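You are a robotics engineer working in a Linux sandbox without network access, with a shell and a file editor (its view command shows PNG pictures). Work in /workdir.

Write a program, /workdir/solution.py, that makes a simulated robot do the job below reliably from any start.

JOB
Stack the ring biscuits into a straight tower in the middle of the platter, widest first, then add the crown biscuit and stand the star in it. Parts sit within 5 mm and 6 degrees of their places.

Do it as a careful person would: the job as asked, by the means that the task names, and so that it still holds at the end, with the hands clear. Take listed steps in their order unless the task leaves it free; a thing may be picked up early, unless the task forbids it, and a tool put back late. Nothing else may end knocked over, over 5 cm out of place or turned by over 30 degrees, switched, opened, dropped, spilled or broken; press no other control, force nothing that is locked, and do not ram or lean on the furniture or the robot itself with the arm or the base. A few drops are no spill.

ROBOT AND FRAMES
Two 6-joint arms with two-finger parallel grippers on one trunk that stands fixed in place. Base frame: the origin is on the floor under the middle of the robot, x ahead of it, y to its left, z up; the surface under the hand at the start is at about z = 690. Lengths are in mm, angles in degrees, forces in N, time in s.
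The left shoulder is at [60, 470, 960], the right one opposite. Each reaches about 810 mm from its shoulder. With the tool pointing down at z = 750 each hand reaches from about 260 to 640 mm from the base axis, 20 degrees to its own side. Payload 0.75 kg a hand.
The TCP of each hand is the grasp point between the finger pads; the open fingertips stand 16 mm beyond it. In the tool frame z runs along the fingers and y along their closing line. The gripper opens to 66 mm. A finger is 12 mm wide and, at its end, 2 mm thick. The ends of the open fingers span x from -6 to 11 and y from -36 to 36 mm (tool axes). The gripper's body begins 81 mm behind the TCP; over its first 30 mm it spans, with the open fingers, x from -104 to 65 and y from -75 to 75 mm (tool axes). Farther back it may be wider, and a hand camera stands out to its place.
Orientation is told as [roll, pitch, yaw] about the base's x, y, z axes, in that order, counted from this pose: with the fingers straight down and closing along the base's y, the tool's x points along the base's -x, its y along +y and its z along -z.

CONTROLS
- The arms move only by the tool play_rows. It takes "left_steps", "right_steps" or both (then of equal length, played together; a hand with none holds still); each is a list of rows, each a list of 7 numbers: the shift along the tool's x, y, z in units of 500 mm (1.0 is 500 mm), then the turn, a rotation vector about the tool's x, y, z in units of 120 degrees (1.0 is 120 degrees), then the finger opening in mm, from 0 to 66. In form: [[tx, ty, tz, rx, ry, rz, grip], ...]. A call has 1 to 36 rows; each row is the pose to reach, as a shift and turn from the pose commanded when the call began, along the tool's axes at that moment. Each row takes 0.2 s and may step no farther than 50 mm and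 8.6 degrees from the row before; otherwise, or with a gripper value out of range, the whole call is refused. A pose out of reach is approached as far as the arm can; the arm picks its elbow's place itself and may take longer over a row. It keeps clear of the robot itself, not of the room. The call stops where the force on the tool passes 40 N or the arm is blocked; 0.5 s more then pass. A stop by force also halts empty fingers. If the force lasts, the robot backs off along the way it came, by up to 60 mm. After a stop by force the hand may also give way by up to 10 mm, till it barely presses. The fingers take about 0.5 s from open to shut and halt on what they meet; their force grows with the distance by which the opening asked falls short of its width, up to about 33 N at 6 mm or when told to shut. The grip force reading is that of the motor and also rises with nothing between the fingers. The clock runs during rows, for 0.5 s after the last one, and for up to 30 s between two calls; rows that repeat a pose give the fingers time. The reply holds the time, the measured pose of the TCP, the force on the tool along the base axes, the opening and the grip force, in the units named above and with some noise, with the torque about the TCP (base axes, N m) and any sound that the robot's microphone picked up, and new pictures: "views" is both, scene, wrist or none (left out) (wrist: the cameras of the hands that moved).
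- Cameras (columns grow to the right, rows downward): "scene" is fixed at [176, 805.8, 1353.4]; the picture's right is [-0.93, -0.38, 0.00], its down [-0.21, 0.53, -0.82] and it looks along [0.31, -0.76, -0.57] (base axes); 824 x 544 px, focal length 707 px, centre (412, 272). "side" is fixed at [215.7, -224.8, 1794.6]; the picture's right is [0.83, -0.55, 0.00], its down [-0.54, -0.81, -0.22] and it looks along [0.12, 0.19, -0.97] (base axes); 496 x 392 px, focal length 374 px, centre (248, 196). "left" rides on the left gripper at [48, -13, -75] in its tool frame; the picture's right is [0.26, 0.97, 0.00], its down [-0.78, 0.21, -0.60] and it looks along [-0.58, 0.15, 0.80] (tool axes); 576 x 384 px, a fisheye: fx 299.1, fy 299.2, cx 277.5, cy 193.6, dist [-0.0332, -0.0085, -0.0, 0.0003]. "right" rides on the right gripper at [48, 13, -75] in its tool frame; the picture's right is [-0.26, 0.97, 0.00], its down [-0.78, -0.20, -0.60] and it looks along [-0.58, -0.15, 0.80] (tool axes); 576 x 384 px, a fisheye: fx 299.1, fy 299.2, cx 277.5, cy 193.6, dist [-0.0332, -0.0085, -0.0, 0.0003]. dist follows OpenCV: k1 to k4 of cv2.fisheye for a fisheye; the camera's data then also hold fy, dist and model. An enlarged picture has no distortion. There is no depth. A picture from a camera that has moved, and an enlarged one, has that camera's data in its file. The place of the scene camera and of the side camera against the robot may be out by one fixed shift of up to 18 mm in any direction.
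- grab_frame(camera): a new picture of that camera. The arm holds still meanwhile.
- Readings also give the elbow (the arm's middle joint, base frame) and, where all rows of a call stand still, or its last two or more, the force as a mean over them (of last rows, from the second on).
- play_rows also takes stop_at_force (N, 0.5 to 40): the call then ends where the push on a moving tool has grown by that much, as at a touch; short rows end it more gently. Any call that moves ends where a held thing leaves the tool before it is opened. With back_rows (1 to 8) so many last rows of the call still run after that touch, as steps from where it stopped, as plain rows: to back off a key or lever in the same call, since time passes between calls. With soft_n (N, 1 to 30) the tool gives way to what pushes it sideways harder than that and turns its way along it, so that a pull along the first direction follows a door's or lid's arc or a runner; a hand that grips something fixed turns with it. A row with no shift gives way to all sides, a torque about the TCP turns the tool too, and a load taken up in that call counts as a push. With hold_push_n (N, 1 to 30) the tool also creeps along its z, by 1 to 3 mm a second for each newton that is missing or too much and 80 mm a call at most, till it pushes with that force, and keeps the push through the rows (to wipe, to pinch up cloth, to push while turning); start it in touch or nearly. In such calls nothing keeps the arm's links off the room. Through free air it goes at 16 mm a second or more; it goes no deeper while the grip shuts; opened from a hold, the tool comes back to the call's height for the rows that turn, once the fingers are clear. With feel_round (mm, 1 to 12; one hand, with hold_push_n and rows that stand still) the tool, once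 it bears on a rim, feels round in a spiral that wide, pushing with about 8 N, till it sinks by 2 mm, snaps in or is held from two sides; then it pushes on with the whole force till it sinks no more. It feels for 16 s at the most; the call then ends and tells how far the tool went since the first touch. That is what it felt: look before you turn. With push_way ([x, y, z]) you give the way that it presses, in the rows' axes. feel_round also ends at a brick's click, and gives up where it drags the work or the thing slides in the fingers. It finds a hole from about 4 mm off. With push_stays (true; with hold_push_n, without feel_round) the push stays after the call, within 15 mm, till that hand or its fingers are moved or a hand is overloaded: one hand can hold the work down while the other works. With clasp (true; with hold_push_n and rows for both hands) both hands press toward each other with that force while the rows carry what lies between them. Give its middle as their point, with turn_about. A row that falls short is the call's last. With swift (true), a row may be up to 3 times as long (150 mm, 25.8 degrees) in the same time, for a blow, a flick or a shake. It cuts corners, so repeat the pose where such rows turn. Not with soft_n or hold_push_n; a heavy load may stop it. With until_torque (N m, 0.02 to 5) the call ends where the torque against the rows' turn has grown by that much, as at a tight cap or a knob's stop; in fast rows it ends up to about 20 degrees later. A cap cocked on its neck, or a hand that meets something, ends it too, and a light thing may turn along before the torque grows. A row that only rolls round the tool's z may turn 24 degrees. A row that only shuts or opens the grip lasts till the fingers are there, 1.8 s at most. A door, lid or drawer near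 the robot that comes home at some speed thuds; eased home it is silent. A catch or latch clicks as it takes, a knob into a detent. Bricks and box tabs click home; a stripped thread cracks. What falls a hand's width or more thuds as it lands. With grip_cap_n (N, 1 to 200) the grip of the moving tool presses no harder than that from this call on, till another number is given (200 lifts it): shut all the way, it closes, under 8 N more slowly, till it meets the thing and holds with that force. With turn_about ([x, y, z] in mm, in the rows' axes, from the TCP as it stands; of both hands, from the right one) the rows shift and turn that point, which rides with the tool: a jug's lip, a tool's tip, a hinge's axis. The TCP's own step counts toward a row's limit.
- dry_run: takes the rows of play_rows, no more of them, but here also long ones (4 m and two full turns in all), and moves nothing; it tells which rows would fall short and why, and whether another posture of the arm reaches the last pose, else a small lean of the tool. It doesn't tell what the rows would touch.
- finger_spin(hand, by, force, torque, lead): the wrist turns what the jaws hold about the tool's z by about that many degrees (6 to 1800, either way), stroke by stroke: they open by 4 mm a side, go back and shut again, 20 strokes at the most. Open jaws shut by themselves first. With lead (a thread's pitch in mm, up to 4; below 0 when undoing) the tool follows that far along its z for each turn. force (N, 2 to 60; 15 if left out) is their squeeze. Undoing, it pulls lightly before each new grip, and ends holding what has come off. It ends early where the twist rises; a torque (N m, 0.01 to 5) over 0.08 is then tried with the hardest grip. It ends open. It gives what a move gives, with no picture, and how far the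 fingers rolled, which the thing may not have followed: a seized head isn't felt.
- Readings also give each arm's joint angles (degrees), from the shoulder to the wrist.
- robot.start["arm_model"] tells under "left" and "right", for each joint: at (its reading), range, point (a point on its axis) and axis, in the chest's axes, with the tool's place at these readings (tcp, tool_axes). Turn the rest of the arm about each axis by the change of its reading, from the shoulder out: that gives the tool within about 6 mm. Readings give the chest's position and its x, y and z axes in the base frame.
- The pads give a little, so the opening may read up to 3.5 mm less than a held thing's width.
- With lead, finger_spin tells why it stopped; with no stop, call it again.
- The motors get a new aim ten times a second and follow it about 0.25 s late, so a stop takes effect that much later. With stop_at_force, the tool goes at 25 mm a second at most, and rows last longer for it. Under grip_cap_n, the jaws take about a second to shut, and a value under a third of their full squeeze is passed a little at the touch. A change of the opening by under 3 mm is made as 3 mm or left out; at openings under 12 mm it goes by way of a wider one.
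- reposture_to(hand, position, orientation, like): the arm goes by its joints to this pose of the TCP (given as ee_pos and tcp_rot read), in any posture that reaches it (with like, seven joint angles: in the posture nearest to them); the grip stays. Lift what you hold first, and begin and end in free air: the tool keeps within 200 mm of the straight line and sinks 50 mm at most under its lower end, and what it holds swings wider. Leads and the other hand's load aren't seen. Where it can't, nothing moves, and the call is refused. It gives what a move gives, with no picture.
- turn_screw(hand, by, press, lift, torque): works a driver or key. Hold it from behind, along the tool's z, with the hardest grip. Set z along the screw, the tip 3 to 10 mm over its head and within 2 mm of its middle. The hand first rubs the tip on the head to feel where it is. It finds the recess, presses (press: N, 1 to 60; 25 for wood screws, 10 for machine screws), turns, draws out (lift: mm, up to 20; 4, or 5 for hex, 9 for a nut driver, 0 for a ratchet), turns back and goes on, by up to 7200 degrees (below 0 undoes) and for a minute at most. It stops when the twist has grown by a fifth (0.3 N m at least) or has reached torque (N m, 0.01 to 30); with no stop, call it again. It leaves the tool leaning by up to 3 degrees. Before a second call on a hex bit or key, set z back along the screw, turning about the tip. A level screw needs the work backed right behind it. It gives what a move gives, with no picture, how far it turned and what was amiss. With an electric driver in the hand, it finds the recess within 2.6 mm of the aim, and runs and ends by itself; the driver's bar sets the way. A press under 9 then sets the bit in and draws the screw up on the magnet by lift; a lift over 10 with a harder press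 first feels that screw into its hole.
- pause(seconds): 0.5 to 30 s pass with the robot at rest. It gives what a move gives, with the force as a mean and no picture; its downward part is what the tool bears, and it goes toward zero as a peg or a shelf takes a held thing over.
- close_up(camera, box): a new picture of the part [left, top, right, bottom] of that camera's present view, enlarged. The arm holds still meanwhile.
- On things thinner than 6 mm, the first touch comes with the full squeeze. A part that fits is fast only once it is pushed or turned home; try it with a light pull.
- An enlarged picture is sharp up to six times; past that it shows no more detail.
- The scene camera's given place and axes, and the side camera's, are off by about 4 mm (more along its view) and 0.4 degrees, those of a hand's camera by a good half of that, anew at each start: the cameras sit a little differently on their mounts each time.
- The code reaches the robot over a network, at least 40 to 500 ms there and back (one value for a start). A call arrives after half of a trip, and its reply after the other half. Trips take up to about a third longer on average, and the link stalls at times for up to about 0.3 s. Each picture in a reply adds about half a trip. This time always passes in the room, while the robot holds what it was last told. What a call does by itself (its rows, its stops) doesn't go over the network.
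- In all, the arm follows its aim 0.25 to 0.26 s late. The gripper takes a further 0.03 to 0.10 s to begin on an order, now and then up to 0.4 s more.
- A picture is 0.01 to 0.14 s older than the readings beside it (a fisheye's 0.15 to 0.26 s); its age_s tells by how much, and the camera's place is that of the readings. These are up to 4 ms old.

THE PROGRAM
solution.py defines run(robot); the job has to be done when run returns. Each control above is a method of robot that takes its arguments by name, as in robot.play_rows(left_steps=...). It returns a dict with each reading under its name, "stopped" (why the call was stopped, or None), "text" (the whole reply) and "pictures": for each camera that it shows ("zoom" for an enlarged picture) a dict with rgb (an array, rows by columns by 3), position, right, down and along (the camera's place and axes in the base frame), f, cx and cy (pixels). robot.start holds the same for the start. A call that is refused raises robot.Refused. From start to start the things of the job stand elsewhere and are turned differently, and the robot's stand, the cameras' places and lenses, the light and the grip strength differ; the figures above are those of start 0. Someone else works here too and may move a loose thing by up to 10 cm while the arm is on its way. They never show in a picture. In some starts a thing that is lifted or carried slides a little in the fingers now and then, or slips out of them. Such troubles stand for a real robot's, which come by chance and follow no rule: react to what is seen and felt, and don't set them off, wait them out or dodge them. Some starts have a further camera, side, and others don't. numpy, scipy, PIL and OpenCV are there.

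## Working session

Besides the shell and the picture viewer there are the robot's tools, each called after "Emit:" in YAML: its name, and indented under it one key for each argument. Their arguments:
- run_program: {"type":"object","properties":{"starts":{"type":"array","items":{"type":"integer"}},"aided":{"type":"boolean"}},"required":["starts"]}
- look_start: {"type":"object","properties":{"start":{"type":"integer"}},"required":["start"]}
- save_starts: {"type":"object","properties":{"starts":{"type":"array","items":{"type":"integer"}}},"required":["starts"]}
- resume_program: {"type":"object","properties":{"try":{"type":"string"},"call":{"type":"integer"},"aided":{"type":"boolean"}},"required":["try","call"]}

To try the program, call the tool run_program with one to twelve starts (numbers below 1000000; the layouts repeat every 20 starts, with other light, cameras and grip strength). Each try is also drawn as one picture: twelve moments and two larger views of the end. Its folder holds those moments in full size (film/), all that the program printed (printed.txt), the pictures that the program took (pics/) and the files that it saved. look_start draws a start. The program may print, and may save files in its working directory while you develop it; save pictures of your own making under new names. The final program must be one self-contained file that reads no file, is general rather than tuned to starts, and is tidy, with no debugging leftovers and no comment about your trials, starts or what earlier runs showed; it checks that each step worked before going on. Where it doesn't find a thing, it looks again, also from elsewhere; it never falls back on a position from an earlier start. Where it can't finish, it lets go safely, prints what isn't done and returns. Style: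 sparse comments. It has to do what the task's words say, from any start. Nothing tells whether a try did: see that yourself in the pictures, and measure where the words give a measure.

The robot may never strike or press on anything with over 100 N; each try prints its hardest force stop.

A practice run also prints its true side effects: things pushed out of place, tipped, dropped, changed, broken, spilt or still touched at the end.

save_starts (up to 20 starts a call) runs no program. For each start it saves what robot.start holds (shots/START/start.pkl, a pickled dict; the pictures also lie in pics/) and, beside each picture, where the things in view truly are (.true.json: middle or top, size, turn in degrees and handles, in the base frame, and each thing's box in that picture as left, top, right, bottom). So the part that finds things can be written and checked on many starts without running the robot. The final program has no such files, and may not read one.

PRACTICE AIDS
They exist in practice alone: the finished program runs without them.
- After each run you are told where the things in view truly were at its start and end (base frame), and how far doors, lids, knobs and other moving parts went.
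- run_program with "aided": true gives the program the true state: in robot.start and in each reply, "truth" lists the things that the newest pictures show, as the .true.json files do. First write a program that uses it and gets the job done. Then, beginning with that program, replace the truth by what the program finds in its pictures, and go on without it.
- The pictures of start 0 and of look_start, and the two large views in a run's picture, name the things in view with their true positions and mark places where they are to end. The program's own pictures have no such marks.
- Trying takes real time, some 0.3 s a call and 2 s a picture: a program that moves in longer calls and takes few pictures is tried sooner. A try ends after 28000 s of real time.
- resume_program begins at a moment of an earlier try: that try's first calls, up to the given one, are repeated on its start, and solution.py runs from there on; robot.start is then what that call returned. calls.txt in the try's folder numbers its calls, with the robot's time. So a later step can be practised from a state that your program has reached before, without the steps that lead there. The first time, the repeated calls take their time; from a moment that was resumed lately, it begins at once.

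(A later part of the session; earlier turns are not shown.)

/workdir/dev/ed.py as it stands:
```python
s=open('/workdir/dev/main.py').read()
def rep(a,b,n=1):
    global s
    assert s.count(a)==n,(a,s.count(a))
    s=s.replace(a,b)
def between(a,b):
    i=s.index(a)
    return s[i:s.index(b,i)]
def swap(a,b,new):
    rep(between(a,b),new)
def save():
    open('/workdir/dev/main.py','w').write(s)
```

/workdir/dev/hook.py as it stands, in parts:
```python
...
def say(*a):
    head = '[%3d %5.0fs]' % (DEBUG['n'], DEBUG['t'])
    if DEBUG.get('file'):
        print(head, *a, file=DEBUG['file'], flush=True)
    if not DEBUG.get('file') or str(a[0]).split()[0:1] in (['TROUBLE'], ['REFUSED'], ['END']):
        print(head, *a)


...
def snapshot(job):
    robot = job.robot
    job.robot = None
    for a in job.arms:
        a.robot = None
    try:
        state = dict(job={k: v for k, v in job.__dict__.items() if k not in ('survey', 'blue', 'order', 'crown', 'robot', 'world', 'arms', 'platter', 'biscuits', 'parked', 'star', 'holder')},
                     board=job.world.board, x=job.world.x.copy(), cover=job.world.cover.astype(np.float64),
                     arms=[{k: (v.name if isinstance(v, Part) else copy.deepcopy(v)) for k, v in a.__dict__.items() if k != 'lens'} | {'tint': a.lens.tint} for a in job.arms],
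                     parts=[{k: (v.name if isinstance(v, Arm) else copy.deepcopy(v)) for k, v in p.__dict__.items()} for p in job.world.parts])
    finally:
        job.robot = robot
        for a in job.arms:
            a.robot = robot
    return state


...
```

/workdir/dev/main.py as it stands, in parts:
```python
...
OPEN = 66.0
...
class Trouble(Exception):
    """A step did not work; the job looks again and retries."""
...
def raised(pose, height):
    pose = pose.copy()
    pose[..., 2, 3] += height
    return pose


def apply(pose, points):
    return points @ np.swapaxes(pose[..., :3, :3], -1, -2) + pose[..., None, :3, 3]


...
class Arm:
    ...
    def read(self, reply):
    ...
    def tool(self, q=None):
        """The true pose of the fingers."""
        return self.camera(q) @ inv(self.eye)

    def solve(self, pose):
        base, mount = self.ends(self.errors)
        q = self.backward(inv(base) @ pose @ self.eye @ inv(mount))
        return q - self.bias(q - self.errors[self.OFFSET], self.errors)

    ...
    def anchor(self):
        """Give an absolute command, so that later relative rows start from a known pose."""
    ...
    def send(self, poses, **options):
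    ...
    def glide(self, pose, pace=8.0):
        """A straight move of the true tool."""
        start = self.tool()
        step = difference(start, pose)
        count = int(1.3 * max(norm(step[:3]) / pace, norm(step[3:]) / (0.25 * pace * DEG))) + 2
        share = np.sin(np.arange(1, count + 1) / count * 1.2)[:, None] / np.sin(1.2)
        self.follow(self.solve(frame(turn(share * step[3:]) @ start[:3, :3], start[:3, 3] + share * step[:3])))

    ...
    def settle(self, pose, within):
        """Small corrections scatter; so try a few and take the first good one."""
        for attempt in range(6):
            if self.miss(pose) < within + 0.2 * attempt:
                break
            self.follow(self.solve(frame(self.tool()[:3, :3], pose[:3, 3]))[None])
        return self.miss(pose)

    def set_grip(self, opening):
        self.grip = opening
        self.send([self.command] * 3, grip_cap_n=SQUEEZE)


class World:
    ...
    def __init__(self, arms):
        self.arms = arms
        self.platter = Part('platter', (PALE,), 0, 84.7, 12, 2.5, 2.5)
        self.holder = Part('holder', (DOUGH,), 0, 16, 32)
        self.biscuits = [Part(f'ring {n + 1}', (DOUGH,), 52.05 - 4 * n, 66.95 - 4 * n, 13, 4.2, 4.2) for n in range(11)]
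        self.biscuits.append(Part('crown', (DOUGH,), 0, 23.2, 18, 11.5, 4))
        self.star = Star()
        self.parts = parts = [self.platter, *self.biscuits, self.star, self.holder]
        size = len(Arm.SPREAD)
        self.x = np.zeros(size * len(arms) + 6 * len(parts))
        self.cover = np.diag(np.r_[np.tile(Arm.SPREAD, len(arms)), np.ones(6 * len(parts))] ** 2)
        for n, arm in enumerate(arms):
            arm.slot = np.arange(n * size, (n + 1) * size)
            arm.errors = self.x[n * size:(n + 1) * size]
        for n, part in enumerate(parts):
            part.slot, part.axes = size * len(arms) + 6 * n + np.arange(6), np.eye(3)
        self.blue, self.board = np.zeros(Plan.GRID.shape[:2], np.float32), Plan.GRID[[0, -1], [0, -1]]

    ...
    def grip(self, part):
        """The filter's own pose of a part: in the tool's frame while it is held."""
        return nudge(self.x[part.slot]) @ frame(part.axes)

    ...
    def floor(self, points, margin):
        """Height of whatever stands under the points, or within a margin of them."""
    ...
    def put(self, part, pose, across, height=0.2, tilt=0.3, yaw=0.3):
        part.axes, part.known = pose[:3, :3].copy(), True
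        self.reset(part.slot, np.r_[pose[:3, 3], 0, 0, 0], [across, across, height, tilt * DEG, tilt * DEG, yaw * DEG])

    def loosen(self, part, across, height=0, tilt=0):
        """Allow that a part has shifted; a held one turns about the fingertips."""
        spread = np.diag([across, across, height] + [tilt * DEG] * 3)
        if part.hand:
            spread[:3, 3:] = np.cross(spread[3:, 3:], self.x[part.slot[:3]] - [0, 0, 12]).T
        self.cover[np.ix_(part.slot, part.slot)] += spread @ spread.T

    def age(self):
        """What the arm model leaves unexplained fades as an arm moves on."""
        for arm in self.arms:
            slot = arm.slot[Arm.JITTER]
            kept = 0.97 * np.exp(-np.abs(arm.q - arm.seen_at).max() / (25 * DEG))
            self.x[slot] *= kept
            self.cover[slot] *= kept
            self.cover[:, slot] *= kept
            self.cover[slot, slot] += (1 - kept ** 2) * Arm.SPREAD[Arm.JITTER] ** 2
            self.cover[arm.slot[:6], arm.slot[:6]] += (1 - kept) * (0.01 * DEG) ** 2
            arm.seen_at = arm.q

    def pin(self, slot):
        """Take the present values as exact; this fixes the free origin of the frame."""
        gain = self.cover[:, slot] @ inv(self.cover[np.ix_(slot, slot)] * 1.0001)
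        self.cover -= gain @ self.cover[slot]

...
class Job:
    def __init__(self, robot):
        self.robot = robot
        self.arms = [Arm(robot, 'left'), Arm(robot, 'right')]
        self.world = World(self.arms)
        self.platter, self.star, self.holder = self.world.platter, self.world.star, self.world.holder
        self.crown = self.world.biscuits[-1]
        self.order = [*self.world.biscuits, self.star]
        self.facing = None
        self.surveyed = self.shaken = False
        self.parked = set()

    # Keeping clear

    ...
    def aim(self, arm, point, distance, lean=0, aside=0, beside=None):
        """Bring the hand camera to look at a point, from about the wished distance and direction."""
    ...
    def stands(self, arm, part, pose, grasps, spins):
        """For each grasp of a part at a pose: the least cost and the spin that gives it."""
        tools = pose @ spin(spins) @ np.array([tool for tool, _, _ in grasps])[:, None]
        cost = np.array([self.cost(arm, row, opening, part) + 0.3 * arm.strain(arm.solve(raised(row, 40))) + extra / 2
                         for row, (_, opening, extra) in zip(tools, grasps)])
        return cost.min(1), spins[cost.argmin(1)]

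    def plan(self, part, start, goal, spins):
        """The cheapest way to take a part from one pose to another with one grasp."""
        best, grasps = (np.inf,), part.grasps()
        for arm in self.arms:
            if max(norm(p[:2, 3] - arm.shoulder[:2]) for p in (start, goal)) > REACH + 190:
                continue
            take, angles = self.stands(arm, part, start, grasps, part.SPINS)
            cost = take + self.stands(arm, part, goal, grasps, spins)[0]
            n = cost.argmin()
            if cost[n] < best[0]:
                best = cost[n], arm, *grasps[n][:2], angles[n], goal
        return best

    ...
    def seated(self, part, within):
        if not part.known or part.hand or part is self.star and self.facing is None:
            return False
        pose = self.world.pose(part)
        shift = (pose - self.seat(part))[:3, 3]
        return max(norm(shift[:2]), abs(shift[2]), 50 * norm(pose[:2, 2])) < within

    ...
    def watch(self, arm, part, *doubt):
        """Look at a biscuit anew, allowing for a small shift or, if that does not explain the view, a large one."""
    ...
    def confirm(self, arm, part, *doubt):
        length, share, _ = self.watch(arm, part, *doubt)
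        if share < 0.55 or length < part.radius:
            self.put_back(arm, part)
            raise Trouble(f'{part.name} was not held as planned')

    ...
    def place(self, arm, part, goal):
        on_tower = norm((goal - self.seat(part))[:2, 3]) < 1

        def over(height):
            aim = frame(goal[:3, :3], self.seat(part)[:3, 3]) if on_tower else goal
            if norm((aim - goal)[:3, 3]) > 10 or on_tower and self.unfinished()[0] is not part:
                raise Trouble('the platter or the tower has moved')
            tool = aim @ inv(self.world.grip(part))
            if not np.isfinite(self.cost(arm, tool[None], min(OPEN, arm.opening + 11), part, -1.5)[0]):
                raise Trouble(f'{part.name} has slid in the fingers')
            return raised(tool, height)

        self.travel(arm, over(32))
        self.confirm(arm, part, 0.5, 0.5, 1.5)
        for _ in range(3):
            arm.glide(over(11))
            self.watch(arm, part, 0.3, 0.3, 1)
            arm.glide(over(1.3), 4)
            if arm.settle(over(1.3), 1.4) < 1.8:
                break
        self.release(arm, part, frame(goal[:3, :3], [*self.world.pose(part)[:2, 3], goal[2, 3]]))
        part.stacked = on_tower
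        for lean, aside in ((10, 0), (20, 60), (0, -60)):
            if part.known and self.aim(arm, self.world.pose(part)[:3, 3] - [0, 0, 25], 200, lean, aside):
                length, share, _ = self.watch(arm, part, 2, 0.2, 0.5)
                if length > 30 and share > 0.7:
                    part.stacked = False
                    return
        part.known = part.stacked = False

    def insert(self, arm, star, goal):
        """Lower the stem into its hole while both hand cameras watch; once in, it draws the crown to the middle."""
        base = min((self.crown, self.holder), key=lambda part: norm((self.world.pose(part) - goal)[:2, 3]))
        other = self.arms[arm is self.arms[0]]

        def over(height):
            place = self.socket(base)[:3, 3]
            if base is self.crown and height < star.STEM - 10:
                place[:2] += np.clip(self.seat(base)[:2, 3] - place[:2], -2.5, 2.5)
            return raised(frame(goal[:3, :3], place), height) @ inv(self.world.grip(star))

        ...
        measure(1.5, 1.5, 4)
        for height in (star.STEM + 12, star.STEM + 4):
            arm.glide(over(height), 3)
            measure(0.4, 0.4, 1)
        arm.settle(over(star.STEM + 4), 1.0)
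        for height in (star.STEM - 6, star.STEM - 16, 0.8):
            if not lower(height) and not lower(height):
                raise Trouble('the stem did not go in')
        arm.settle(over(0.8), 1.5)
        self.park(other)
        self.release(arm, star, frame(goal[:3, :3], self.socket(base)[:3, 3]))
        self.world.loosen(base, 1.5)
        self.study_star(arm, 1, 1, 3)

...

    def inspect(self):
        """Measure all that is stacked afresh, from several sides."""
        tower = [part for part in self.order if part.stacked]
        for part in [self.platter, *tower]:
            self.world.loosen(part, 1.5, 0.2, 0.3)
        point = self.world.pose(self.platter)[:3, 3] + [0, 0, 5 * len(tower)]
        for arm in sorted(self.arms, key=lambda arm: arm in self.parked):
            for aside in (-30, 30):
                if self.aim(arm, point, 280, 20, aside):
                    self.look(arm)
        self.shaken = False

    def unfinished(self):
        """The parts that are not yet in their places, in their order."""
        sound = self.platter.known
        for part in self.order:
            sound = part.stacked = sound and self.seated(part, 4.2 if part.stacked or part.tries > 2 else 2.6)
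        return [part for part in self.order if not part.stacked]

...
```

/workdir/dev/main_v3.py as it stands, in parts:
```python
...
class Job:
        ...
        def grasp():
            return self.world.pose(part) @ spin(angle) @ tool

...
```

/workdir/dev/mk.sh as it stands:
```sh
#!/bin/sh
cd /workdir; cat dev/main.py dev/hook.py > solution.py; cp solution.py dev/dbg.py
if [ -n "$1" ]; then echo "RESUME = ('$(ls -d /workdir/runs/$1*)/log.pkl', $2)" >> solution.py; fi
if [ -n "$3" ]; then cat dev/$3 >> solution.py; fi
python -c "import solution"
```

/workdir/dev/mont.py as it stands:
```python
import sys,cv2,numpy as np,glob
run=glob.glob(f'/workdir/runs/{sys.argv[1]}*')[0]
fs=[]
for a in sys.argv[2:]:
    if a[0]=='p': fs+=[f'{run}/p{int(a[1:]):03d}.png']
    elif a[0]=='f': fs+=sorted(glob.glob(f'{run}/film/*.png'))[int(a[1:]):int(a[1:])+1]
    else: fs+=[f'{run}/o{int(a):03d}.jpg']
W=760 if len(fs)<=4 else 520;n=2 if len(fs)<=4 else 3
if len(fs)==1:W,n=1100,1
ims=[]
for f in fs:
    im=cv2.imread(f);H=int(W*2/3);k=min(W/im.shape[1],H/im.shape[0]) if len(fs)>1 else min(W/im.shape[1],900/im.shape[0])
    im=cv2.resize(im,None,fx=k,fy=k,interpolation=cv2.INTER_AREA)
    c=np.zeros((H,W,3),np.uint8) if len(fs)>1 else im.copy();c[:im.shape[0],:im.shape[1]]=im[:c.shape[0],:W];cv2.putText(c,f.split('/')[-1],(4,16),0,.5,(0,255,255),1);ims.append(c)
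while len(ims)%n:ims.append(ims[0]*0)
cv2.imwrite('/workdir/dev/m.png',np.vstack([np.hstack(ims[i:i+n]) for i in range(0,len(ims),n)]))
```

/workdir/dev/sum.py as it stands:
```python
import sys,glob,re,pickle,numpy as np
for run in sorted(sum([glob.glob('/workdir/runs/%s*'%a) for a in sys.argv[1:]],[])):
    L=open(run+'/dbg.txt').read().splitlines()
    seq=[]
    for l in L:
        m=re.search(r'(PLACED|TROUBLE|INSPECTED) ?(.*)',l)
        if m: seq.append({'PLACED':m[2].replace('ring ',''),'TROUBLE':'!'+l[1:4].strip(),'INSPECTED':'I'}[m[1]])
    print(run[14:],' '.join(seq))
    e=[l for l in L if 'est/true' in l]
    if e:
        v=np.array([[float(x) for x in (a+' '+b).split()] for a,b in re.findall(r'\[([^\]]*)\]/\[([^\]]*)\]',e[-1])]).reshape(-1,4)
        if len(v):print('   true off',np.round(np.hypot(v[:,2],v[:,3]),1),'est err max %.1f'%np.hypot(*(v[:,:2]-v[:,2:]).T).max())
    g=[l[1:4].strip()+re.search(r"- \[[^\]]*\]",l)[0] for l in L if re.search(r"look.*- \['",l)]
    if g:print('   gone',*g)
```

View /workdir/dev/m.png

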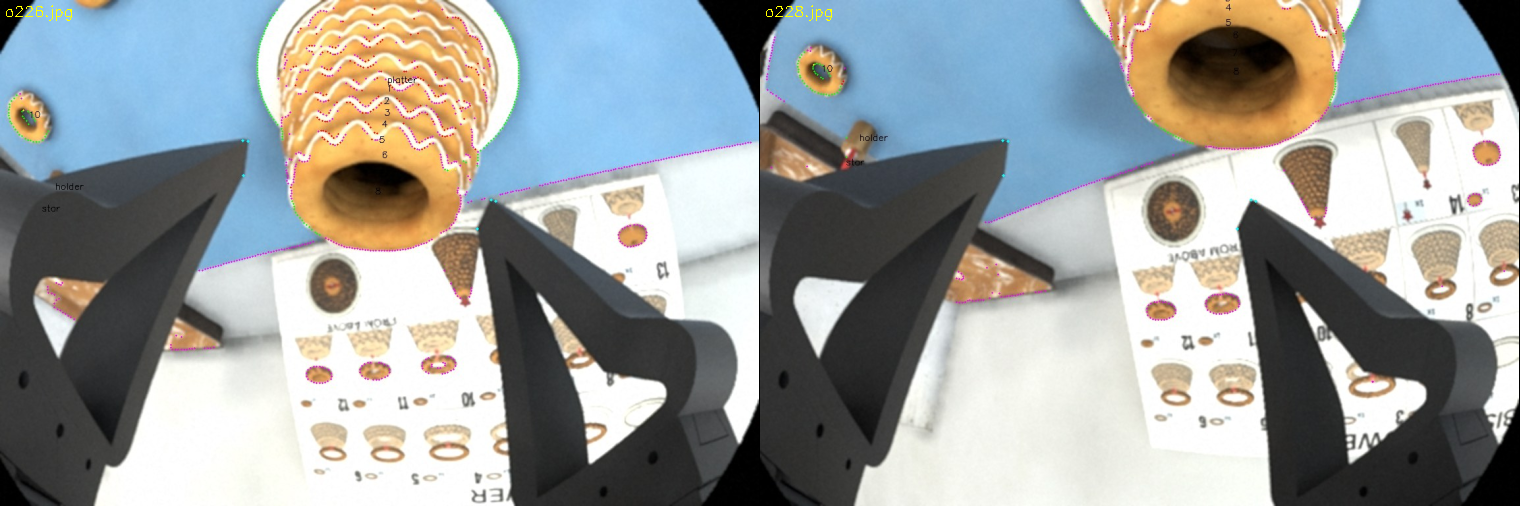

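```bash
cd /workdir/dev; cat > e3.py <<'EOF'
exec(open('/workdir/dev/ed.py').read())
rep('''66.95 - 4 * n, 13, 4.2, 4.2) for n in range(11)]''','''66.95 - 4 * n, 12.93, 4.2, 4.2) for n in range(11)]''')
rep('''if share < 0.55 or length < part.radius:''','''if share < 0.55 or length < 0.4 * part.radius:''')
swap('''        for lean, aside in ((10, 0), (20, 60), (0, -60)):
            if part.known and self.aim''','''    def insert(''','''        self.world.loosen(part, 2, 0.2, 0.5)
        seen = False
        for lean, aside in ((10, 0), (0, 60), (0, -60)):
            if part.known and self.aim(arm, self.world.pose(part)[:3, 3] - [0, 0, 25], 200, lean, aside):
                length, share, _ = self.watch(arm, part, 0.3)
                seen |= length > 30 and share > 0.65
                if seen and (not on_tower or self.seated(part, 2)):
                    break
        part.known, part.stacked = part.known and seen, False
        self.doubtful |= part is self.crown

''')
swap('''        for arm in self.arms:
            if arm in self.parked:
                continue
            if arm.load and''','''    def inspect(''','''        for arm in self.arms:
            if arm.load and arm.opening < 2.5:
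                part, pose = arm.load, self.world.pose(arm.load)
                arm.load = part.hand = None
                self.world.put(part, pose, 1)
                part.known, self.shaken = False, True
            with suppress(Trouble):
                if not arm.load and arm.grip == 0:
                    arm.set_grip(min(OPEN, arm.opening + 11))
                if arm not in self.parked:
                    arm.glide(raised(arm.tool(), 40))
            arm.anchor()

''')
s=s.replace('self.shaken','self.doubtful')
rep('''            cost = take + self.stands(arm, part, goal, grasps, spins)[0]
''','''            cost = take + self.stands(arm, part, goal, grasps, spins)[0]
            cost += self.random.uniform(0, 2, len(grasps)) * min(max(part.tries - 1, 0), 3)
''')
rep('''        self.parked = set()
''','''        self.parked = set()
        self.random = np.random.default_rng(0)
''')
rep('''"""The cheapest way to take a part from one pose to another with one grasp."""''','''"""The cheapest way to take a part from one pose to another with one grasp; a new try varies the grasp."""''')
rep('''        arm.settle(over(0.8), 1.5)
''','''        arm.settle(over(0.8), 1.1)
''')
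rep("4.2 if part.stacked or part.tries > 2 else 2.6","4 if part.stacked or part.tries > 2 else 2.6")
save()
EOF
python e3.py; grep -n "doubtful" main.py; sed -i "s/'robot', 'world', 'arms', 'platter'/'robot', 'random', 'world', 'arms', 'platter'/" hook.py; cat > drop.py <<'EOF'

DROPS = DROPS if 'DROPS' in globals() else {}
_travel, _lift = Job.travel, Job.lift


def let_go(arm):
    arm.grip = arm.opening + 14
    arm.send([arm.command] * 3)
    arm.grip = 0
    arm.send([arm.command] * 5)
    say('DROPPED', arm.load.name)
    raise Trouble('test drop')


def travel(self, arm, pose):
    name = arm.load and arm.load.name
    if name in DROPS and DROPS[name]:
        share = DROPS[name].pop(0)
        if share is not None:
            goal = arm.solve(pose)
            mid = arm.tool(arm.q + share * (goal - arm.q))
            low = apply(mid @ self.world.grip(arm.load), arm.load.hull)
            _travel(self, arm, raised(mid, max(0, (self.world.floor(low, 16) + 18 - low[:, 2]).max())))
            let_go(arm)
    return _travel(self, arm, pose)


Job.travel = travel
EOF
cat > mkd.sh <<'EOF'
#!/bin/sh
# mkd.sh "DROPS dict" [RUN CALL]
cd /workdir; sh dev/mk.sh $2 $3; echo "DROPS = $1" >> solution.py; cat dev/drop.py >> solution.py; python -c "import solution"
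EOF
sh mkd.sh "{'ring 3':[0.7],'ring 7':[0.85],'ring 10':[0.6],'crown':[0.75],'star':[0.4]}"
```

```text
853:        self.surveyed = self.doubtful = False
1230:        self.doubtful |= part is self.crown
1316:                part.known, self.doubtful = False, True
1334:        self.doubtful = False
1365:        elif self.doubtful and not strays:
```

Emit:
run_program:
  starts: [20,21,33]
  aided: true

```text
start 20: the program ran to its end; ended at 1213 s after 632 calls; force stops 0; side effects: none; picture: runs/021_start20/film.png
truly, at the start (base frame, mm): ring biscuit middle [559.0, 180.0, 708.0], turned -90.0 degrees; ring biscuit middle [414.0, -210.0, 708.0], turned -50.0 degrees; ring biscuit middle [574.0, -200.0, 708.0], turned -10.0 degrees; ring biscuit middle [424.0, 325.0, 708.0], turned 30.0 degrees; ring biscuit middle [569.0, -345.0, 708.0], turned 70.0 degrees; ring biscuit middle [599.0, 357.0, 708.0], turned 105.0 degrees; ring biscuit middle [409.0, 185.0, 708.0], turned 150.0 degrees; ring biscuit middle [354.0, -45.0, 708.0], turned -170.0 degrees; ring biscuit middle [359.0, 70.0, 708.0], turned -130.0 degrees; ring biscuit middle [349.0, -320.0, 708.0], turned -90.0 degrees; ring biscuit middle [324.0, 260.0, 708.0], turned -50.0 degrees; crown biscuit middle [324.0, -135.0, 711.0], turned -90.0 degrees; sugar star middle [429.0, -380.0, 737.0], turned -90.0 degrees; long blue board middle [459.0, -10.0, 712.0], turned -90.0 degrees; cake platter middle [509.0, -10.0, 708.0], turned -90.0 degrees; tower leaflet middle [769.0, -37.0, 823.0], turned -90.0 degrees
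truly, at the end (base frame, mm): ring biscuit middle [508.0, -10.0, 720.0], turned -70.0 degrees; ring biscuit middle [508.0, -9.0, 733.0], turned 19.0 degrees; ring biscuit middle [508.0, -10.0, 746.0], turned 50.0 degrees; ring biscuit middle [507.0, -10.0, 759.0], turned 80.0 degrees; ring biscuit middle [508.0, -10.0, 772.0], turned 71.0 degrees; ring biscuit middle [508.0, -9.0, 785.0], turned 27.0 degrees; ring biscuit middle [511.0, -11.0, 798.0], turned -162.0 degrees; ring biscuit middle [509.0, -10.0, 811.0], turned -179.0 degrees; ring biscuit middle [509.0, -10.0, 824.0], turned -134.0 degrees; ring biscuit middle [510.0, -11.0, 837.0], turned -40.0 degrees; ring biscuit middle [511.0, -11.0, 850.0], turned 40.0 degrees; crown biscuit middle [508.0, -8.0, 865.0], turned -59.0 degrees; sugar star middle [419.0, -199.0, 710.0], turned -132.0 degrees; floured tray middle [566.0, -675.0, 707.0], turned -90.0 degrees
[ 87   164s] TROUBLE test drop
[103   191s] TROUBLE the right arm stopped: stopped in row 8 (right hand): the held thing left the tool; the commanded pose is now the measured one
[214   411s] TROUBLE test drop
[299   586s] TROUBLE test drop
[364   723s] TROUBLE test drop
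[451   911s] TROUBLE test drop
[466   943s] TROUBLE star is out of reach
[484   977s] TROUBLE the right arm stopped: stopped in row 3 (right hand): the held thing left the tool; the commanded pose is now the measured one
[488   983s] TROUBLE star is out of reach
[505  1012s] TROUBLE the fingers did not get round star
[508  1017s] TROUBLE star is out of reach
[524  1045s] TROUBLE the fingers did not get round star
[527  1050s] TROUBLE star is out of reach
[562  1109s] TROUBLE the stem did not go in
[591  1143s] TROUBLE the stem did not go in
[622  1180s] TROUBLE the stem did not go in
Stopped: the stem did not go in. Not in place: star
[632  1212s] END cpu 51

start 21: the program ran to its end; ended at 1733 s after 807 calls; force stops 0; side effects: none; picture: runs/021_start21/film.png
truly, at the start (base frame, mm): ring biscuit middle [509.0, 230.0, 708.0], turned -90.0 degrees; ring biscuit middle [364.0, -160.0, 708.0], turned -50.0 degrees; ring biscuit middle [524.0, -150.0, 708.0], turned -10.0 degrees; ring biscuit middle [374.0, 375.0, 708.0], turned 30.0 degrees; ring biscuit middle [519.0, -295.0, 708.0], turned 70.0 degrees; ring biscuit middle [538.0, 441.0, 708.0], turned -153.0 degrees; ring biscuit middle [359.0, 235.0, 708.0], turned 150.0 degrees; ring biscuit middle [304.0, 5.0, 708.0], turned -170.0 degrees; ring biscuit middle [309.0, 120.0, 708.0], turned -130.0 degrees; ring biscuit middle [299.0, -270.0, 708.0], turned -90.0 degrees; ring biscuit middle [274.0, 310.0, 708.0], turned -50.0 degrees; crown biscuit middle [274.0, -85.0, 711.0], turned -90.0 degrees; sugar star middle [379.0, -330.0, 737.0], turned -90.0 degrees; long blue board middle [409.0, 40.0, 712.0], turned -90.0 degrees; cake platter middle [459.0, 40.0, 708.0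], turned -90.0 degrees; tower leaflet middle [717.0, 45.0, 823.0], turned -89.0 degrees
truly, at the end (base frame, mm): ring biscuit middle [458.0, 40.0, 720.0], turned -100.0 degrees; ring biscuit middle [459.0, 40.0, 733.0], turned -109.0 degrees; ring biscuit middle [459.0, 40.0, 746.0], turned 19.0 degrees; ring biscuit middle [460.0, 39.0, 759.0], turned -38.0 degrees; ring biscuit middle [459.0, 39.0, 772.0], turned 53.0 degrees; ring biscuit middle [460.0, 39.0, 785.0], turned 176.0 degrees; ring biscuit middle [460.0, 39.0, 798.0], turned 140.0 degrees; ring biscuit middle [461.0, 38.0, 811.0], turned -161.0 degrees; ring biscuit middle [462.0, 40.0, 824.0], turned -161.0 degrees; ring biscuit middle [463.0, 39.0, 837.0], turned -3.0 degrees; ring biscuit middle [460.0, 39.0, 850.0], turned 70.0 degrees; crown biscuit middle [459.0, 41.0, 865.0], turned 22.0 degrees; sugar star middle [459.0, 40.0, 878.0], turned 91.0 degrees; floured tray middle [508.0, -613.0, 707.0], turned -94.0 degrees
[ 87   187s] TROUBLE test drop
[123   265s] TROUBLE ring 4 has moved
[192   419s] TROUBLE test drop
[316   711s] TROUBLE test drop
[377   849s] TROUBLE test drop
[490  1064s] TROUBLE crown has slid in the fingers
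[695  1494s] TROUBLE test drop
[807  1733s] END cpu 71

start 33: the program ran to its end; ended at 975 s after 484 calls; force stops 0; side effects: none; picture: runs/021_start33/film.png
truly, at the start (base frame, mm): ring biscuit middle [509.0, 230.0, 708.0], turned -90.0 degrees; ring biscuit middle [364.0, -160.0, 708.0], turned -50.0 degrees; ring biscuit middle [524.0, -150.0, 708.0], turned -10.0 degrees; ring biscuit middle [374.0, 375.0, 708.0], turned 30.0 degrees; ring biscuit middle [519.0, -295.0, 708.0], turned 70.0 degrees; ring biscuit middle [575.0, 414.0, 708.0], turned -127.0 degrees; ring biscuit middle [359.0, 235.0, 708.0], turned 150.0 degrees; ring biscuit middle [304.0, 5.0, 708.0], turned -170.0 degrees; ring biscuit middle [309.0, 120.0, 708.0], turned -130.0 degrees; ring biscuit middle [299.0, -270.0, 708.0], turned -90.0 degrees; ring biscuit middle [274.0, 310.0, 708.0], turned -50.0 degrees; crown biscuit middle [274.0, -85.0, 711.0], turned -90.0 degrees; sugar star middle [379.0, -330.0, 737.0], turned -90.0 degrees; long blue board middle [409.0, 40.0, 712.0], turned -90.0 degrees; cake platter middle [459.0, 40.0, 708.0], turned -90.0 degrees; tower leaflet middle [710.0, 40.0, 823.0], turned -90.0 degrees
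truly, at the end (base frame, mm): ring biscuit middle [458.0, 39.0, 720.0], turned -101.0 degrees; ring biscuit middle [458.0, 40.0, 733.0], turned -109.0 degrees; ring biscuit middle [460.0, 39.0, 746.0], turned 64.0 degrees; ring biscuit middle [459.0, 40.0, 759.0], turned -69.0 degrees; ring biscuit middle [460.0, 39.0, 772.0], turned 160.0 degrees; ring biscuit middle [458.0, 39.0, 785.0], turned 174.0 degrees; ring biscuit middle [458.0, 39.0, 798.0], turned 80.0 degrees; ring biscuit middle [459.0, 39.0, 811.0], turned -150.0 degrees; ring biscuit middle [460.0, 40.0, 824.0], turned -170.0 degrees; ring biscuit middle [460.0, 39.0, 837.0], turned 30.0 degrees; ring biscuit middle [461.0, 39.0, 850.0], turned 20.0 degrees; crown biscuit middle [459.0, 41.0, 865.0], turned 146.0 degrees; sugar star middle [459.0, 41.0, 878.0], turned 93.0 degrees; floured tray middle [504.0, -622.0, 707.0], turned -90.0 degrees
[ 84   161s] TROUBLE test drop
[182   360s] TROUBLE test drop
[265   526s] TROUBLE test drop
[332   665s] TROUBLE test drop
[392   797s] TROUBLE test drop
[407   829s] TROUBLE star is out of reach
[424   862s] TROUBLE the fingers did not get round star
[427   867s] TROUBLE star is out of reach
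[484   974s] END cpu 39
```

```bash
cd /workdir; python dev/sum.py 021; awk '/DROPPED star/{f=1} /END/{f=0} f' runs/021_start20/dbg.txt | grep -v "travel\|peer right" | cut -c1-220 | head -110
```

```text
021_start20 1 2 !87 !103 3 I 4 5 6 !214 I 7 8 9 !299 I 10 11 !364 I crown crown I !451 I !466 !484 !488 !505 !508 !524 !527 !562 !591 !622
   true off [1.  1.4 2.  2.2 1.  1.4 1.4 1.  1.  1.4 2.2 3.2] est err max 1.8
021_start21 1 2 !87 3 I !123 4 5 6 !192 7 I 8 9 !316 I 10 11 !377 I crown crown !490 crown crown I crown 11 I crown crown I !695 I star star I
   true off [1.  0.  0.  1.4 1.  1.4 1.4 2.8 3.  4.1 1.4 1.  0. ] est err max 1.2
021_start33 1 2 !84 3 I 4 5 6 !182 7 I 8 9 !265 I 10 11 !332 I crown I !392 I !407 !424 !427 star I
   true off [1.4 1.  1.4 0.  1.4 1.4 1.4 1.  1.  1.4 2.2 1.  1. ] est err max 1.7
[451   911s] DROPPED star
[451   911s] TROUBLE test drop
[453   914s]   grip right 11 10.8 0.1
[454   916s]   glide right [-0.6 -0.6  1.3  0.  -0.   0.2] [ 0.1  0.  -3.7]
[457   921s]   look right cam [-0.2  0.   0.  -0.   0.1 -0. ] + ['star'] - [] [] 0.8s
[459   925s]   look right cam [-0.  -0.1 -0.  -0.  -0.   0. ] + [] - [] [('ring 1', array([1. , 0.7, 0. ])), ('crown', array([1.2, 1.8, 0.2])), ('star', array([ 1.2,  0.7, -3.6]))] 
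[461   929s]   look right cam [ 0.  -0.1 -0.1  0.   0.1 -0.1] + [] - [] [('crown', array([-1.3,  0.3,  0.3]))] 
[464   939s]   look left cam [ 0.2  0.  -0.3 -0.   0.   0.1] + [] - [] [] 
[466   943s]   look left cam [-0.1 -0.   0.4  0.   0.  -0. ] + [] - [] [] 
[466   943s] INSPECTED
[466   943s]   est/true 1 [ 0.5 -1. ]/[-1  0] 2 [-1.2 -0.4]/[-1  1] 3 [-1.9 -0.1]/[-2  0] 4 [-2.7 -1.1]/[-2 -1] 5 [-1.6 -1.3]/[-1  0] 6 [-0.5  0.4]/[-1  1] 7 [ 2.3 -1.1]/[ 1 -1] 8 [-0.2 -0.5]/[ 0 -1] 9 [-0.3 -0.2]/[-1  0
[466   943s] PLAN star inf
[466   943s] TROUBLE star is out of reach
[467   946s]   glide left [ 0.1 -0.2  0.2  0.1 -0.  -0.1] [ 0.7 -1.  -3. ]
[472   957s]   look right cam [ 0.1 -0.1  0.1 -0.  -0.  -0. ] + ['star'] - [] [] 0.8s
[472   957s] PLAN star 20.3 right lean 0 aside -13 open 52 spin 180 to [502.2 -14.4 892.2]
[474   962s]   look right cam [-0.9 -0.1  0.2  0.   0.1  0.1] + [] - [] [('star', array([ 1.7,  0.6, -4.1]))] 
[475   964s]   glide right [-0.6  0.1 -0.5 -0.   0.1  0.1] [1.7 1.3 1.8]
[476   964s]   look right cam [-0.2 -0.   0.2  0.  -0.  -0. ] + [] - [] [] 
[476   964s]   settle right [-0.6  0.2 -0.5 -0.6  0.2  0.2] [1.7 1.3 1.8]
[477   968s]   glide right [ 0.6  1.4  1.8  0.3 -0.1 -0.1] [-6.5 -2.5  4.3]
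[483   975s]   settle right [ 0.5  1.   1.7  0.4 -0.1 -0.2] [ 4.1  2.2 -0.4]
[484   977s]   reply play_rows stopped in row 3 (right hand): the held thing left the tool; the commanded pose is now the measured one {'stopped in row 3 (right hand)': 'the held thing left the tool; the commanded pose i
[484   977s] TROUBLE the right arm stopped: stopped in row 3 (right hand): the held thing left the tool; the commanded pose is now the measured one
[486   980s]   grip right 26 27.0 0.0
[487   982s]   glide right [-1.3 -0.4 -4.1 -0.2  0.5 -0.1] [ 6.6  2.8 -2.9]
[488   983s] PLAN star inf
[488   983s] TROUBLE star is out of reach
[490   987s]   glide right [-1.2 -0.8 -0.6 -0.1  0.2  0. ] [ 5.8  1.9 -3.1]
[493   992s]   look right cam [ 0.3  0.3  0.2  0.1 -0.1 -0.1] + ['star'] - [] [] 0.9s
[493   992s] PLAN star 19.1 right lean 0 aside -13 open 52 spin 180 to [502.3 -14.3 892.2]
[495   997s]   look right cam [-0.5 -0.   0.1  0.   0.1  0.1] + [] - [] [('star', array([ 1.6,  1. , -4.3]))] 
[496  1000s]   glide right [ 2.3  1.3  3.1  0.3 -0.2 -0.1] [2.  1.2 0.3]
[497  1000s]   look right cam [-0.1  0.1  0.1  0.  -0.   0. ] + [] - [] [] 
[498  1002s]   settle right [ 1.1  1.1  1.1 -0.2  0.2  0.1] [ 3.5  1.1 -0.3]
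[499  1006s]   glide right [ 1.   0.1  2.6 -0.1  0.  -0. ] [-8.4 -2.9  7.5]
[505  1012s]   settle right [ 0.9 -0.1  2.7  0.   0.2 -0.2] [-0.8 -2.6  7.8]
[505  1012s] TROUBLE the fingers did not get round star
[507  1016s]   glide right [ 0.3 -0.3  0.6 -0.2  0.  -0.1] [ 6.   2.5 -3.9]
[508  1017s] PLAN star inf
[508  1017s] TROUBLE star is out of reach
[510  1021s]   glide right [-0.6 -0.   0.5  0.  -0.1 -0.1] [ 6.2  2.8 -2.9]
[513  1026s]   look right cam [ 0.4  0.3  0.1  0.1 -0.1 -0.1] + ['star'] - [] [] 0.9s
[513  1026s] PLAN star 18.7 right lean 0 aside -13 open 52 spin 180 to [502.2 -14.2 892.2]
[515  1031s]   look right cam [-0.3  0.1  0.1  0.   0.1  0. ] + [] - [] [('star', array([ 1.8,  0.8, -4.2]))] 
[516  1034s]   glide right [-0.8  0.5 -1.1  0.2  0.   0.2] [ 1.7 -0.4  2.5]
[517  1034s]   look right cam [-0.  -0.   0.1  0.  -0.  -0. ] + [] - [] [] 
[517  1034s]   settle right [-0.7  0.7 -1.2 -0.8  0.7  0.3] [ 1.7 -0.4  2.5]
[518  1038s]   glide right [ 1.3  0.8  2.7  0.3 -0.2  0.1] [-4.8 -1.3  4.5]
[524  1045s]   settle right [ 1.5  0.3  2.9  0.7  0.1 -0.5] [2.8 0.5 6.4]
[524  1045s] TROUBLE the fingers did not get round star
[526  1048s]   glide right [ 1.3 -0.1 -0.1 -0.1  0.1 -0.3] [ 6.3  2.4 -3.7]
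[527  1050s] PLAN star inf
[527  1050s] TROUBLE star is out of reach
[529  1053s]   glide right [-1.2 -0.5 -2.  -0.2  0.4  0.1] [ 2.3  0.6 -2.6]
[532  1058s]   look right cam [ 0.2  0.1 -0.1 -0.  -0.  -0.1] + ['star'] - [] [] 0.9s
[532  1058s] PLAN star 18.7 right lean 0 aside -13 open 52 spin 180 to [502.1 -14.2 892.2]
[534  1064s]   look right cam [-0.2 -0.1  0.1  0.  -0.   0. ] + [] - [] [('star', array([ 1.5,  0.8, -3.6]))] 
[535  1066s]   glide right [-1.2 -1.  -0.2  0.   0.4  0.1] [-2.7 -0.5  1. ]
[536  1066s]   look right cam [-0.1 -0.1  0.   0.  -0.   0. ] + [] - [] [] 
[536  1066s]   settle right [-1.2 -0.8 -0.3 -1.3  0.8  0.2] [-2.7 -0.5  1. ]
[537  1071s]   glide right [ 0.5  0.   0.1 -0.  -0.2  0.2] [-3.5 -1.1  2.7]
[537  1071s]   settle right [ 0.5  0.   0.1 -0.  -0.2  0.2] [-3.5 -1.1  2.7]
[538  1073s]   grip right 0 35.3 9.4
[539  1078s]   glide right [ 0.1  0.8 -0.4  0.2  0.4 -0. ] [ 6.3  3.3 -4.3]
[539  1078s] PICKED star
[539  1078s]     star known [ 412.  -213.1  758.2] tilt 97.7 ('true', [407.0, -199.0, 760.0], 98, [746.0, 774.0])
[542  1089s]   look left cam [ 0.1  0.2  0.1 -0.  -0.1  0.1] + [] - [] [] 
[543  1089s]   look right cam [ 0.  0.  0.  0. -0.  0.] + [] - [] [] 
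[544  1089s]   look left cam [ 0.  -0.1 -0.1  0.   0.  -0. ] + [] - [] [] 
[544  1089s]   peer left [  0. 100.   0.] rel [-1.   0.9 75.1] [ 0.2 -0.2] yaw -89 true [([509.0, -6.0, 929.0], 1, -87.0), ([508.0, -7.0, 865.0], 180, -59.0)]
[545  1089s]   look right cam [-0.7  0.4 -1.1  0.   0.1  0.1] + [] - [] [('star', array([ 0.3,  0.9, -0.5]))] 
[546  1093s]   glide right [ 0.4  0.1  0.7  0.3 -0.   0.1] [-1.9 -3.8  1.1]
[547  1093s]   look left cam [ 0.  -0.1  0.  -0.  -0.  -0. ] + [] - [] [] 
[547  1093s]   peer left [  0. 100.   0.] rel [ 0.4  0.  65.8] [-0.  -0.3] yaw -89 true [([513.0, -8.0, 923.0], 1, -88.0), ([508.0, -7.0, 865.0], 180, -59.0)]
[548  1093s]   look right cam [ 0.2  0.   0.3  0.  -0.   0. ] + [] - [] [] 
[549  1097s]   glide right [1.3 0.3 0.3 0.1 0.  0. ] [-1.  -2.4  1.7]
[550  1097s]   look left cam [ 0.  -0.1  0.1 -0.  -0.  -0. ] + [] - [] [] 
[550  1097s]   peer left [  0. 100.   0.] rel [ 1.4  0.1 57.3] [ 0.  -0.1] yaw -89 true [([514.0, -8.0, 914.0], 1, -89.0), ([508.0, -7.0, 865.0], 180, -59.0)]
[551  1097s]   look right cam [ 0.2  0.1 -0.  -0.  -0.   0. ] + [] - [] [] 
[553  1100s]   settle right [1.2 0.6 0.1 0.2 0.7 0.5] [ 5.1  8.2 -2.4]
[554  1102s]   glide right [1.  0.  2.1 0.3 0.1 0.2] [2.  1.6 2.6]
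[555  1102s]   look left cam [-0.  -0.1  0.1 -0.  -0.  -0. ] + [] - [] [] 
[555  1102s]   peer left [0.  0.2 0. ] rel [ 1.  -0.2 49.1] [ 0.  -0.3] yaw -89 true [([513.0, -8.0, 906.0], 1, -89.0), ([508.0, -7.0, 865.0], 180, -59.0)]
[556  1102s]   look right cam [ 0.2  0.  -0.2 -0.   0.   0. ] + [] - [] [] 
[557  1106s]   glide right [ 1.8  3.1 11.3  0.4 -1.   0.4] [2.  1.6 7.6]
[558  1106s]   look left cam [-0.  -0.1  0.  -0.  -0.  -0. ] + [] - [] [] 
[558  1106s]   peer left [  0. 100.   0.] rel [ 2.2  0.4 48.5] [-1.  -0.4] yaw -89 true [([514.0, -8.0, 905.0], 1, -89.0), ([508.0, -7.0, 865.0], 180, -59.0)]
[559  1106s]   look right cam [ 0.2 -0.  -0.1 -0.   0.  -0. ] + [] - [] [] 
[560  1109s]   glide right [ 2.   2.5 10.3  0.6 -1.1  0.5] [0.9 0.6 7.1]
[561  1109s]   look left cam [-0. -0.  0. -0. -0. -0.] + [] - [] [] 
[561  1109s]   peer left [ 1.4 60.2 11.1] rel [ 3.  -0.1 47.6] [-0.9 -0.5] yaw -89 true [([514.0, -8.0, 905.0], 1, -89.0), ([508.0, -7.0, 865.0], 180, -59.0)]
[562  1109s]   look right cam [ 0.1  0.  -0.1 -0.  -0.  -0. ] + [] - [] [] 
[562  1109s] TROUBLE the stem did not go in
[563  1113s]   glide left [-1.  -0.6 -1.  -0.1 -0.1 -0.1] [-2.8  2.7 -3.8]
[565  1116s]   glide right [-0.4  0.3 -0.  -0.1  0.1  0.2] [ 1.4  2.4 -2.6]
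[569  1121s]   look left cam [ 0.2  0.2 -0.1  0.2 -0.1  0.1] + [] - [] [] 
[570  1121s]   look right cam [-0. -0.  0. -0. -0. -0.] + [] - [] [] 
[571  1121s]   look left cam [-0.1 -0.  -0.1  0.   0.  -0. ] + [] - [] [('star', array([-2. , -0.5,  0.9]))] 
[571  1121s]   peer left [21.1 71.6 55.6] rel [ 1.9 -0.5 78.6] [ 0.2 -0.9] yaw -88 true [([511.0, -8.0, 934.0], 1, -90.0), ([508.0, -7.0, 865.0], 180, -59.0)]
[572  1121s]   look right cam [-0.2 -0.  -0.2  0.   0.1 -0. ] + [] - [] [('crown', array([ 0.9, -0.5,  0. ]))] 
[573  1126s]   glide right [ 0.2  0.8  2.1  0.3 -0.   0.3] [-0.9 -5.4  0.4]
[574  1126s]   look left cam [-0.1  0.  -0.1  0.   0.  -0. ] + [] - [] [] 
[574  1126s]   peer left [18.9 71.3 66.7] rel [-0.1  0.8 67.5] [-0.4 -0.4] yaw -90 true [([511.0, -7.0, 924.0], 2, -92.0), ([508.0, -7.0, 865.0], 180, -59.0)]
[575  1126s]   look right cam [ 0.1  0.   0.2  0.  -0.   0. ] + [] - [] [] 
[576  1129s]   glide right [-0.2  1.5  0.3  0.2  0.2  0.2] [-0.1  1.   3. ]
[577  1129s]   look left cam [-0.  0.  0.  0. -0.  0.] + [] - [] [] 
[577  1129s]   peer left [19.8 74.4 44.4] rel [-0.1  1.6 57.3] [-0.  -0.5] yaw -90 true [([511.0, -7.0, 914.0], 1, -92.0), ([508.0, -7.0, 865.0], 180, -59.0)]
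[578  1129s]   look right cam [ 0.1  0.   0.1  0.  -0.   0. ] + [] - [] [] 
[582  1134s]   settle right [-0.1  1.3 -0.1  0.5  0.2 -0.4] [ 4.2  7.8 -2.6]
```

```bash
cd /workdir; for f in runs/0*/dbg.txt; do awk -v f=$f '/PLAN /{p=$0; n++} /grip (left|right) 0/{g=$0} /PICKED/{k=$0} /TROUBLE.*held thing left/{print substr(f,6,12), "|", substr(p,1,30), "|", substr(g,1,12), "|", substr(k,1,26), "|", substr($0,1,12), $0 ~ /row/ ? substr($0, index($0,"row"), 7) : ""}' $f; done; ls runs | wc -l; python dev/mont.py 021_start20 544 545 547 571 472 536
```

```text
013_start3/d | [198   418s] PLAN ring 6 2.1 l | [209   444s] | [183   388s] PICKED ring 5 | [210   447s] row 6 (
017_start22/ | [ 75   135s] PLAN ring 3 0.2 r | [ 81   146s] | [ 83   149s] PICKED ring 3 | [ 84   153s] row 12 
017_start32/ | [ 74   137s] PLAN ring 2 2.4 l | [ 82   157s] | [ 84   160s] PICKED ring 2 | [ 85   162s] row 5 (
018_start27/ | [123   259s] PLAN ring 5 0.2 r | [132   280s] | [134   284s] PICKED ring 5 | [135   287s] row 8 (
020_start48/ | [ 37    60s] PLAN ring 1 4.2 l | [ 44    74s] | [ 46    77s] PICKED ring 1 | [ 47    80s] row 4 (
021_start20/ | [ 93   173s] PLAN ring 3 1.5 r | [102   189s] | [ 84   156s] PICKED ring 3 | [103   191s] row 8 (
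021_start20/ | [472   957s] PLAN star 20.3 ri | [447   897s] | [448   902s] PICKED star | [484   977s] row 3 (
44
```

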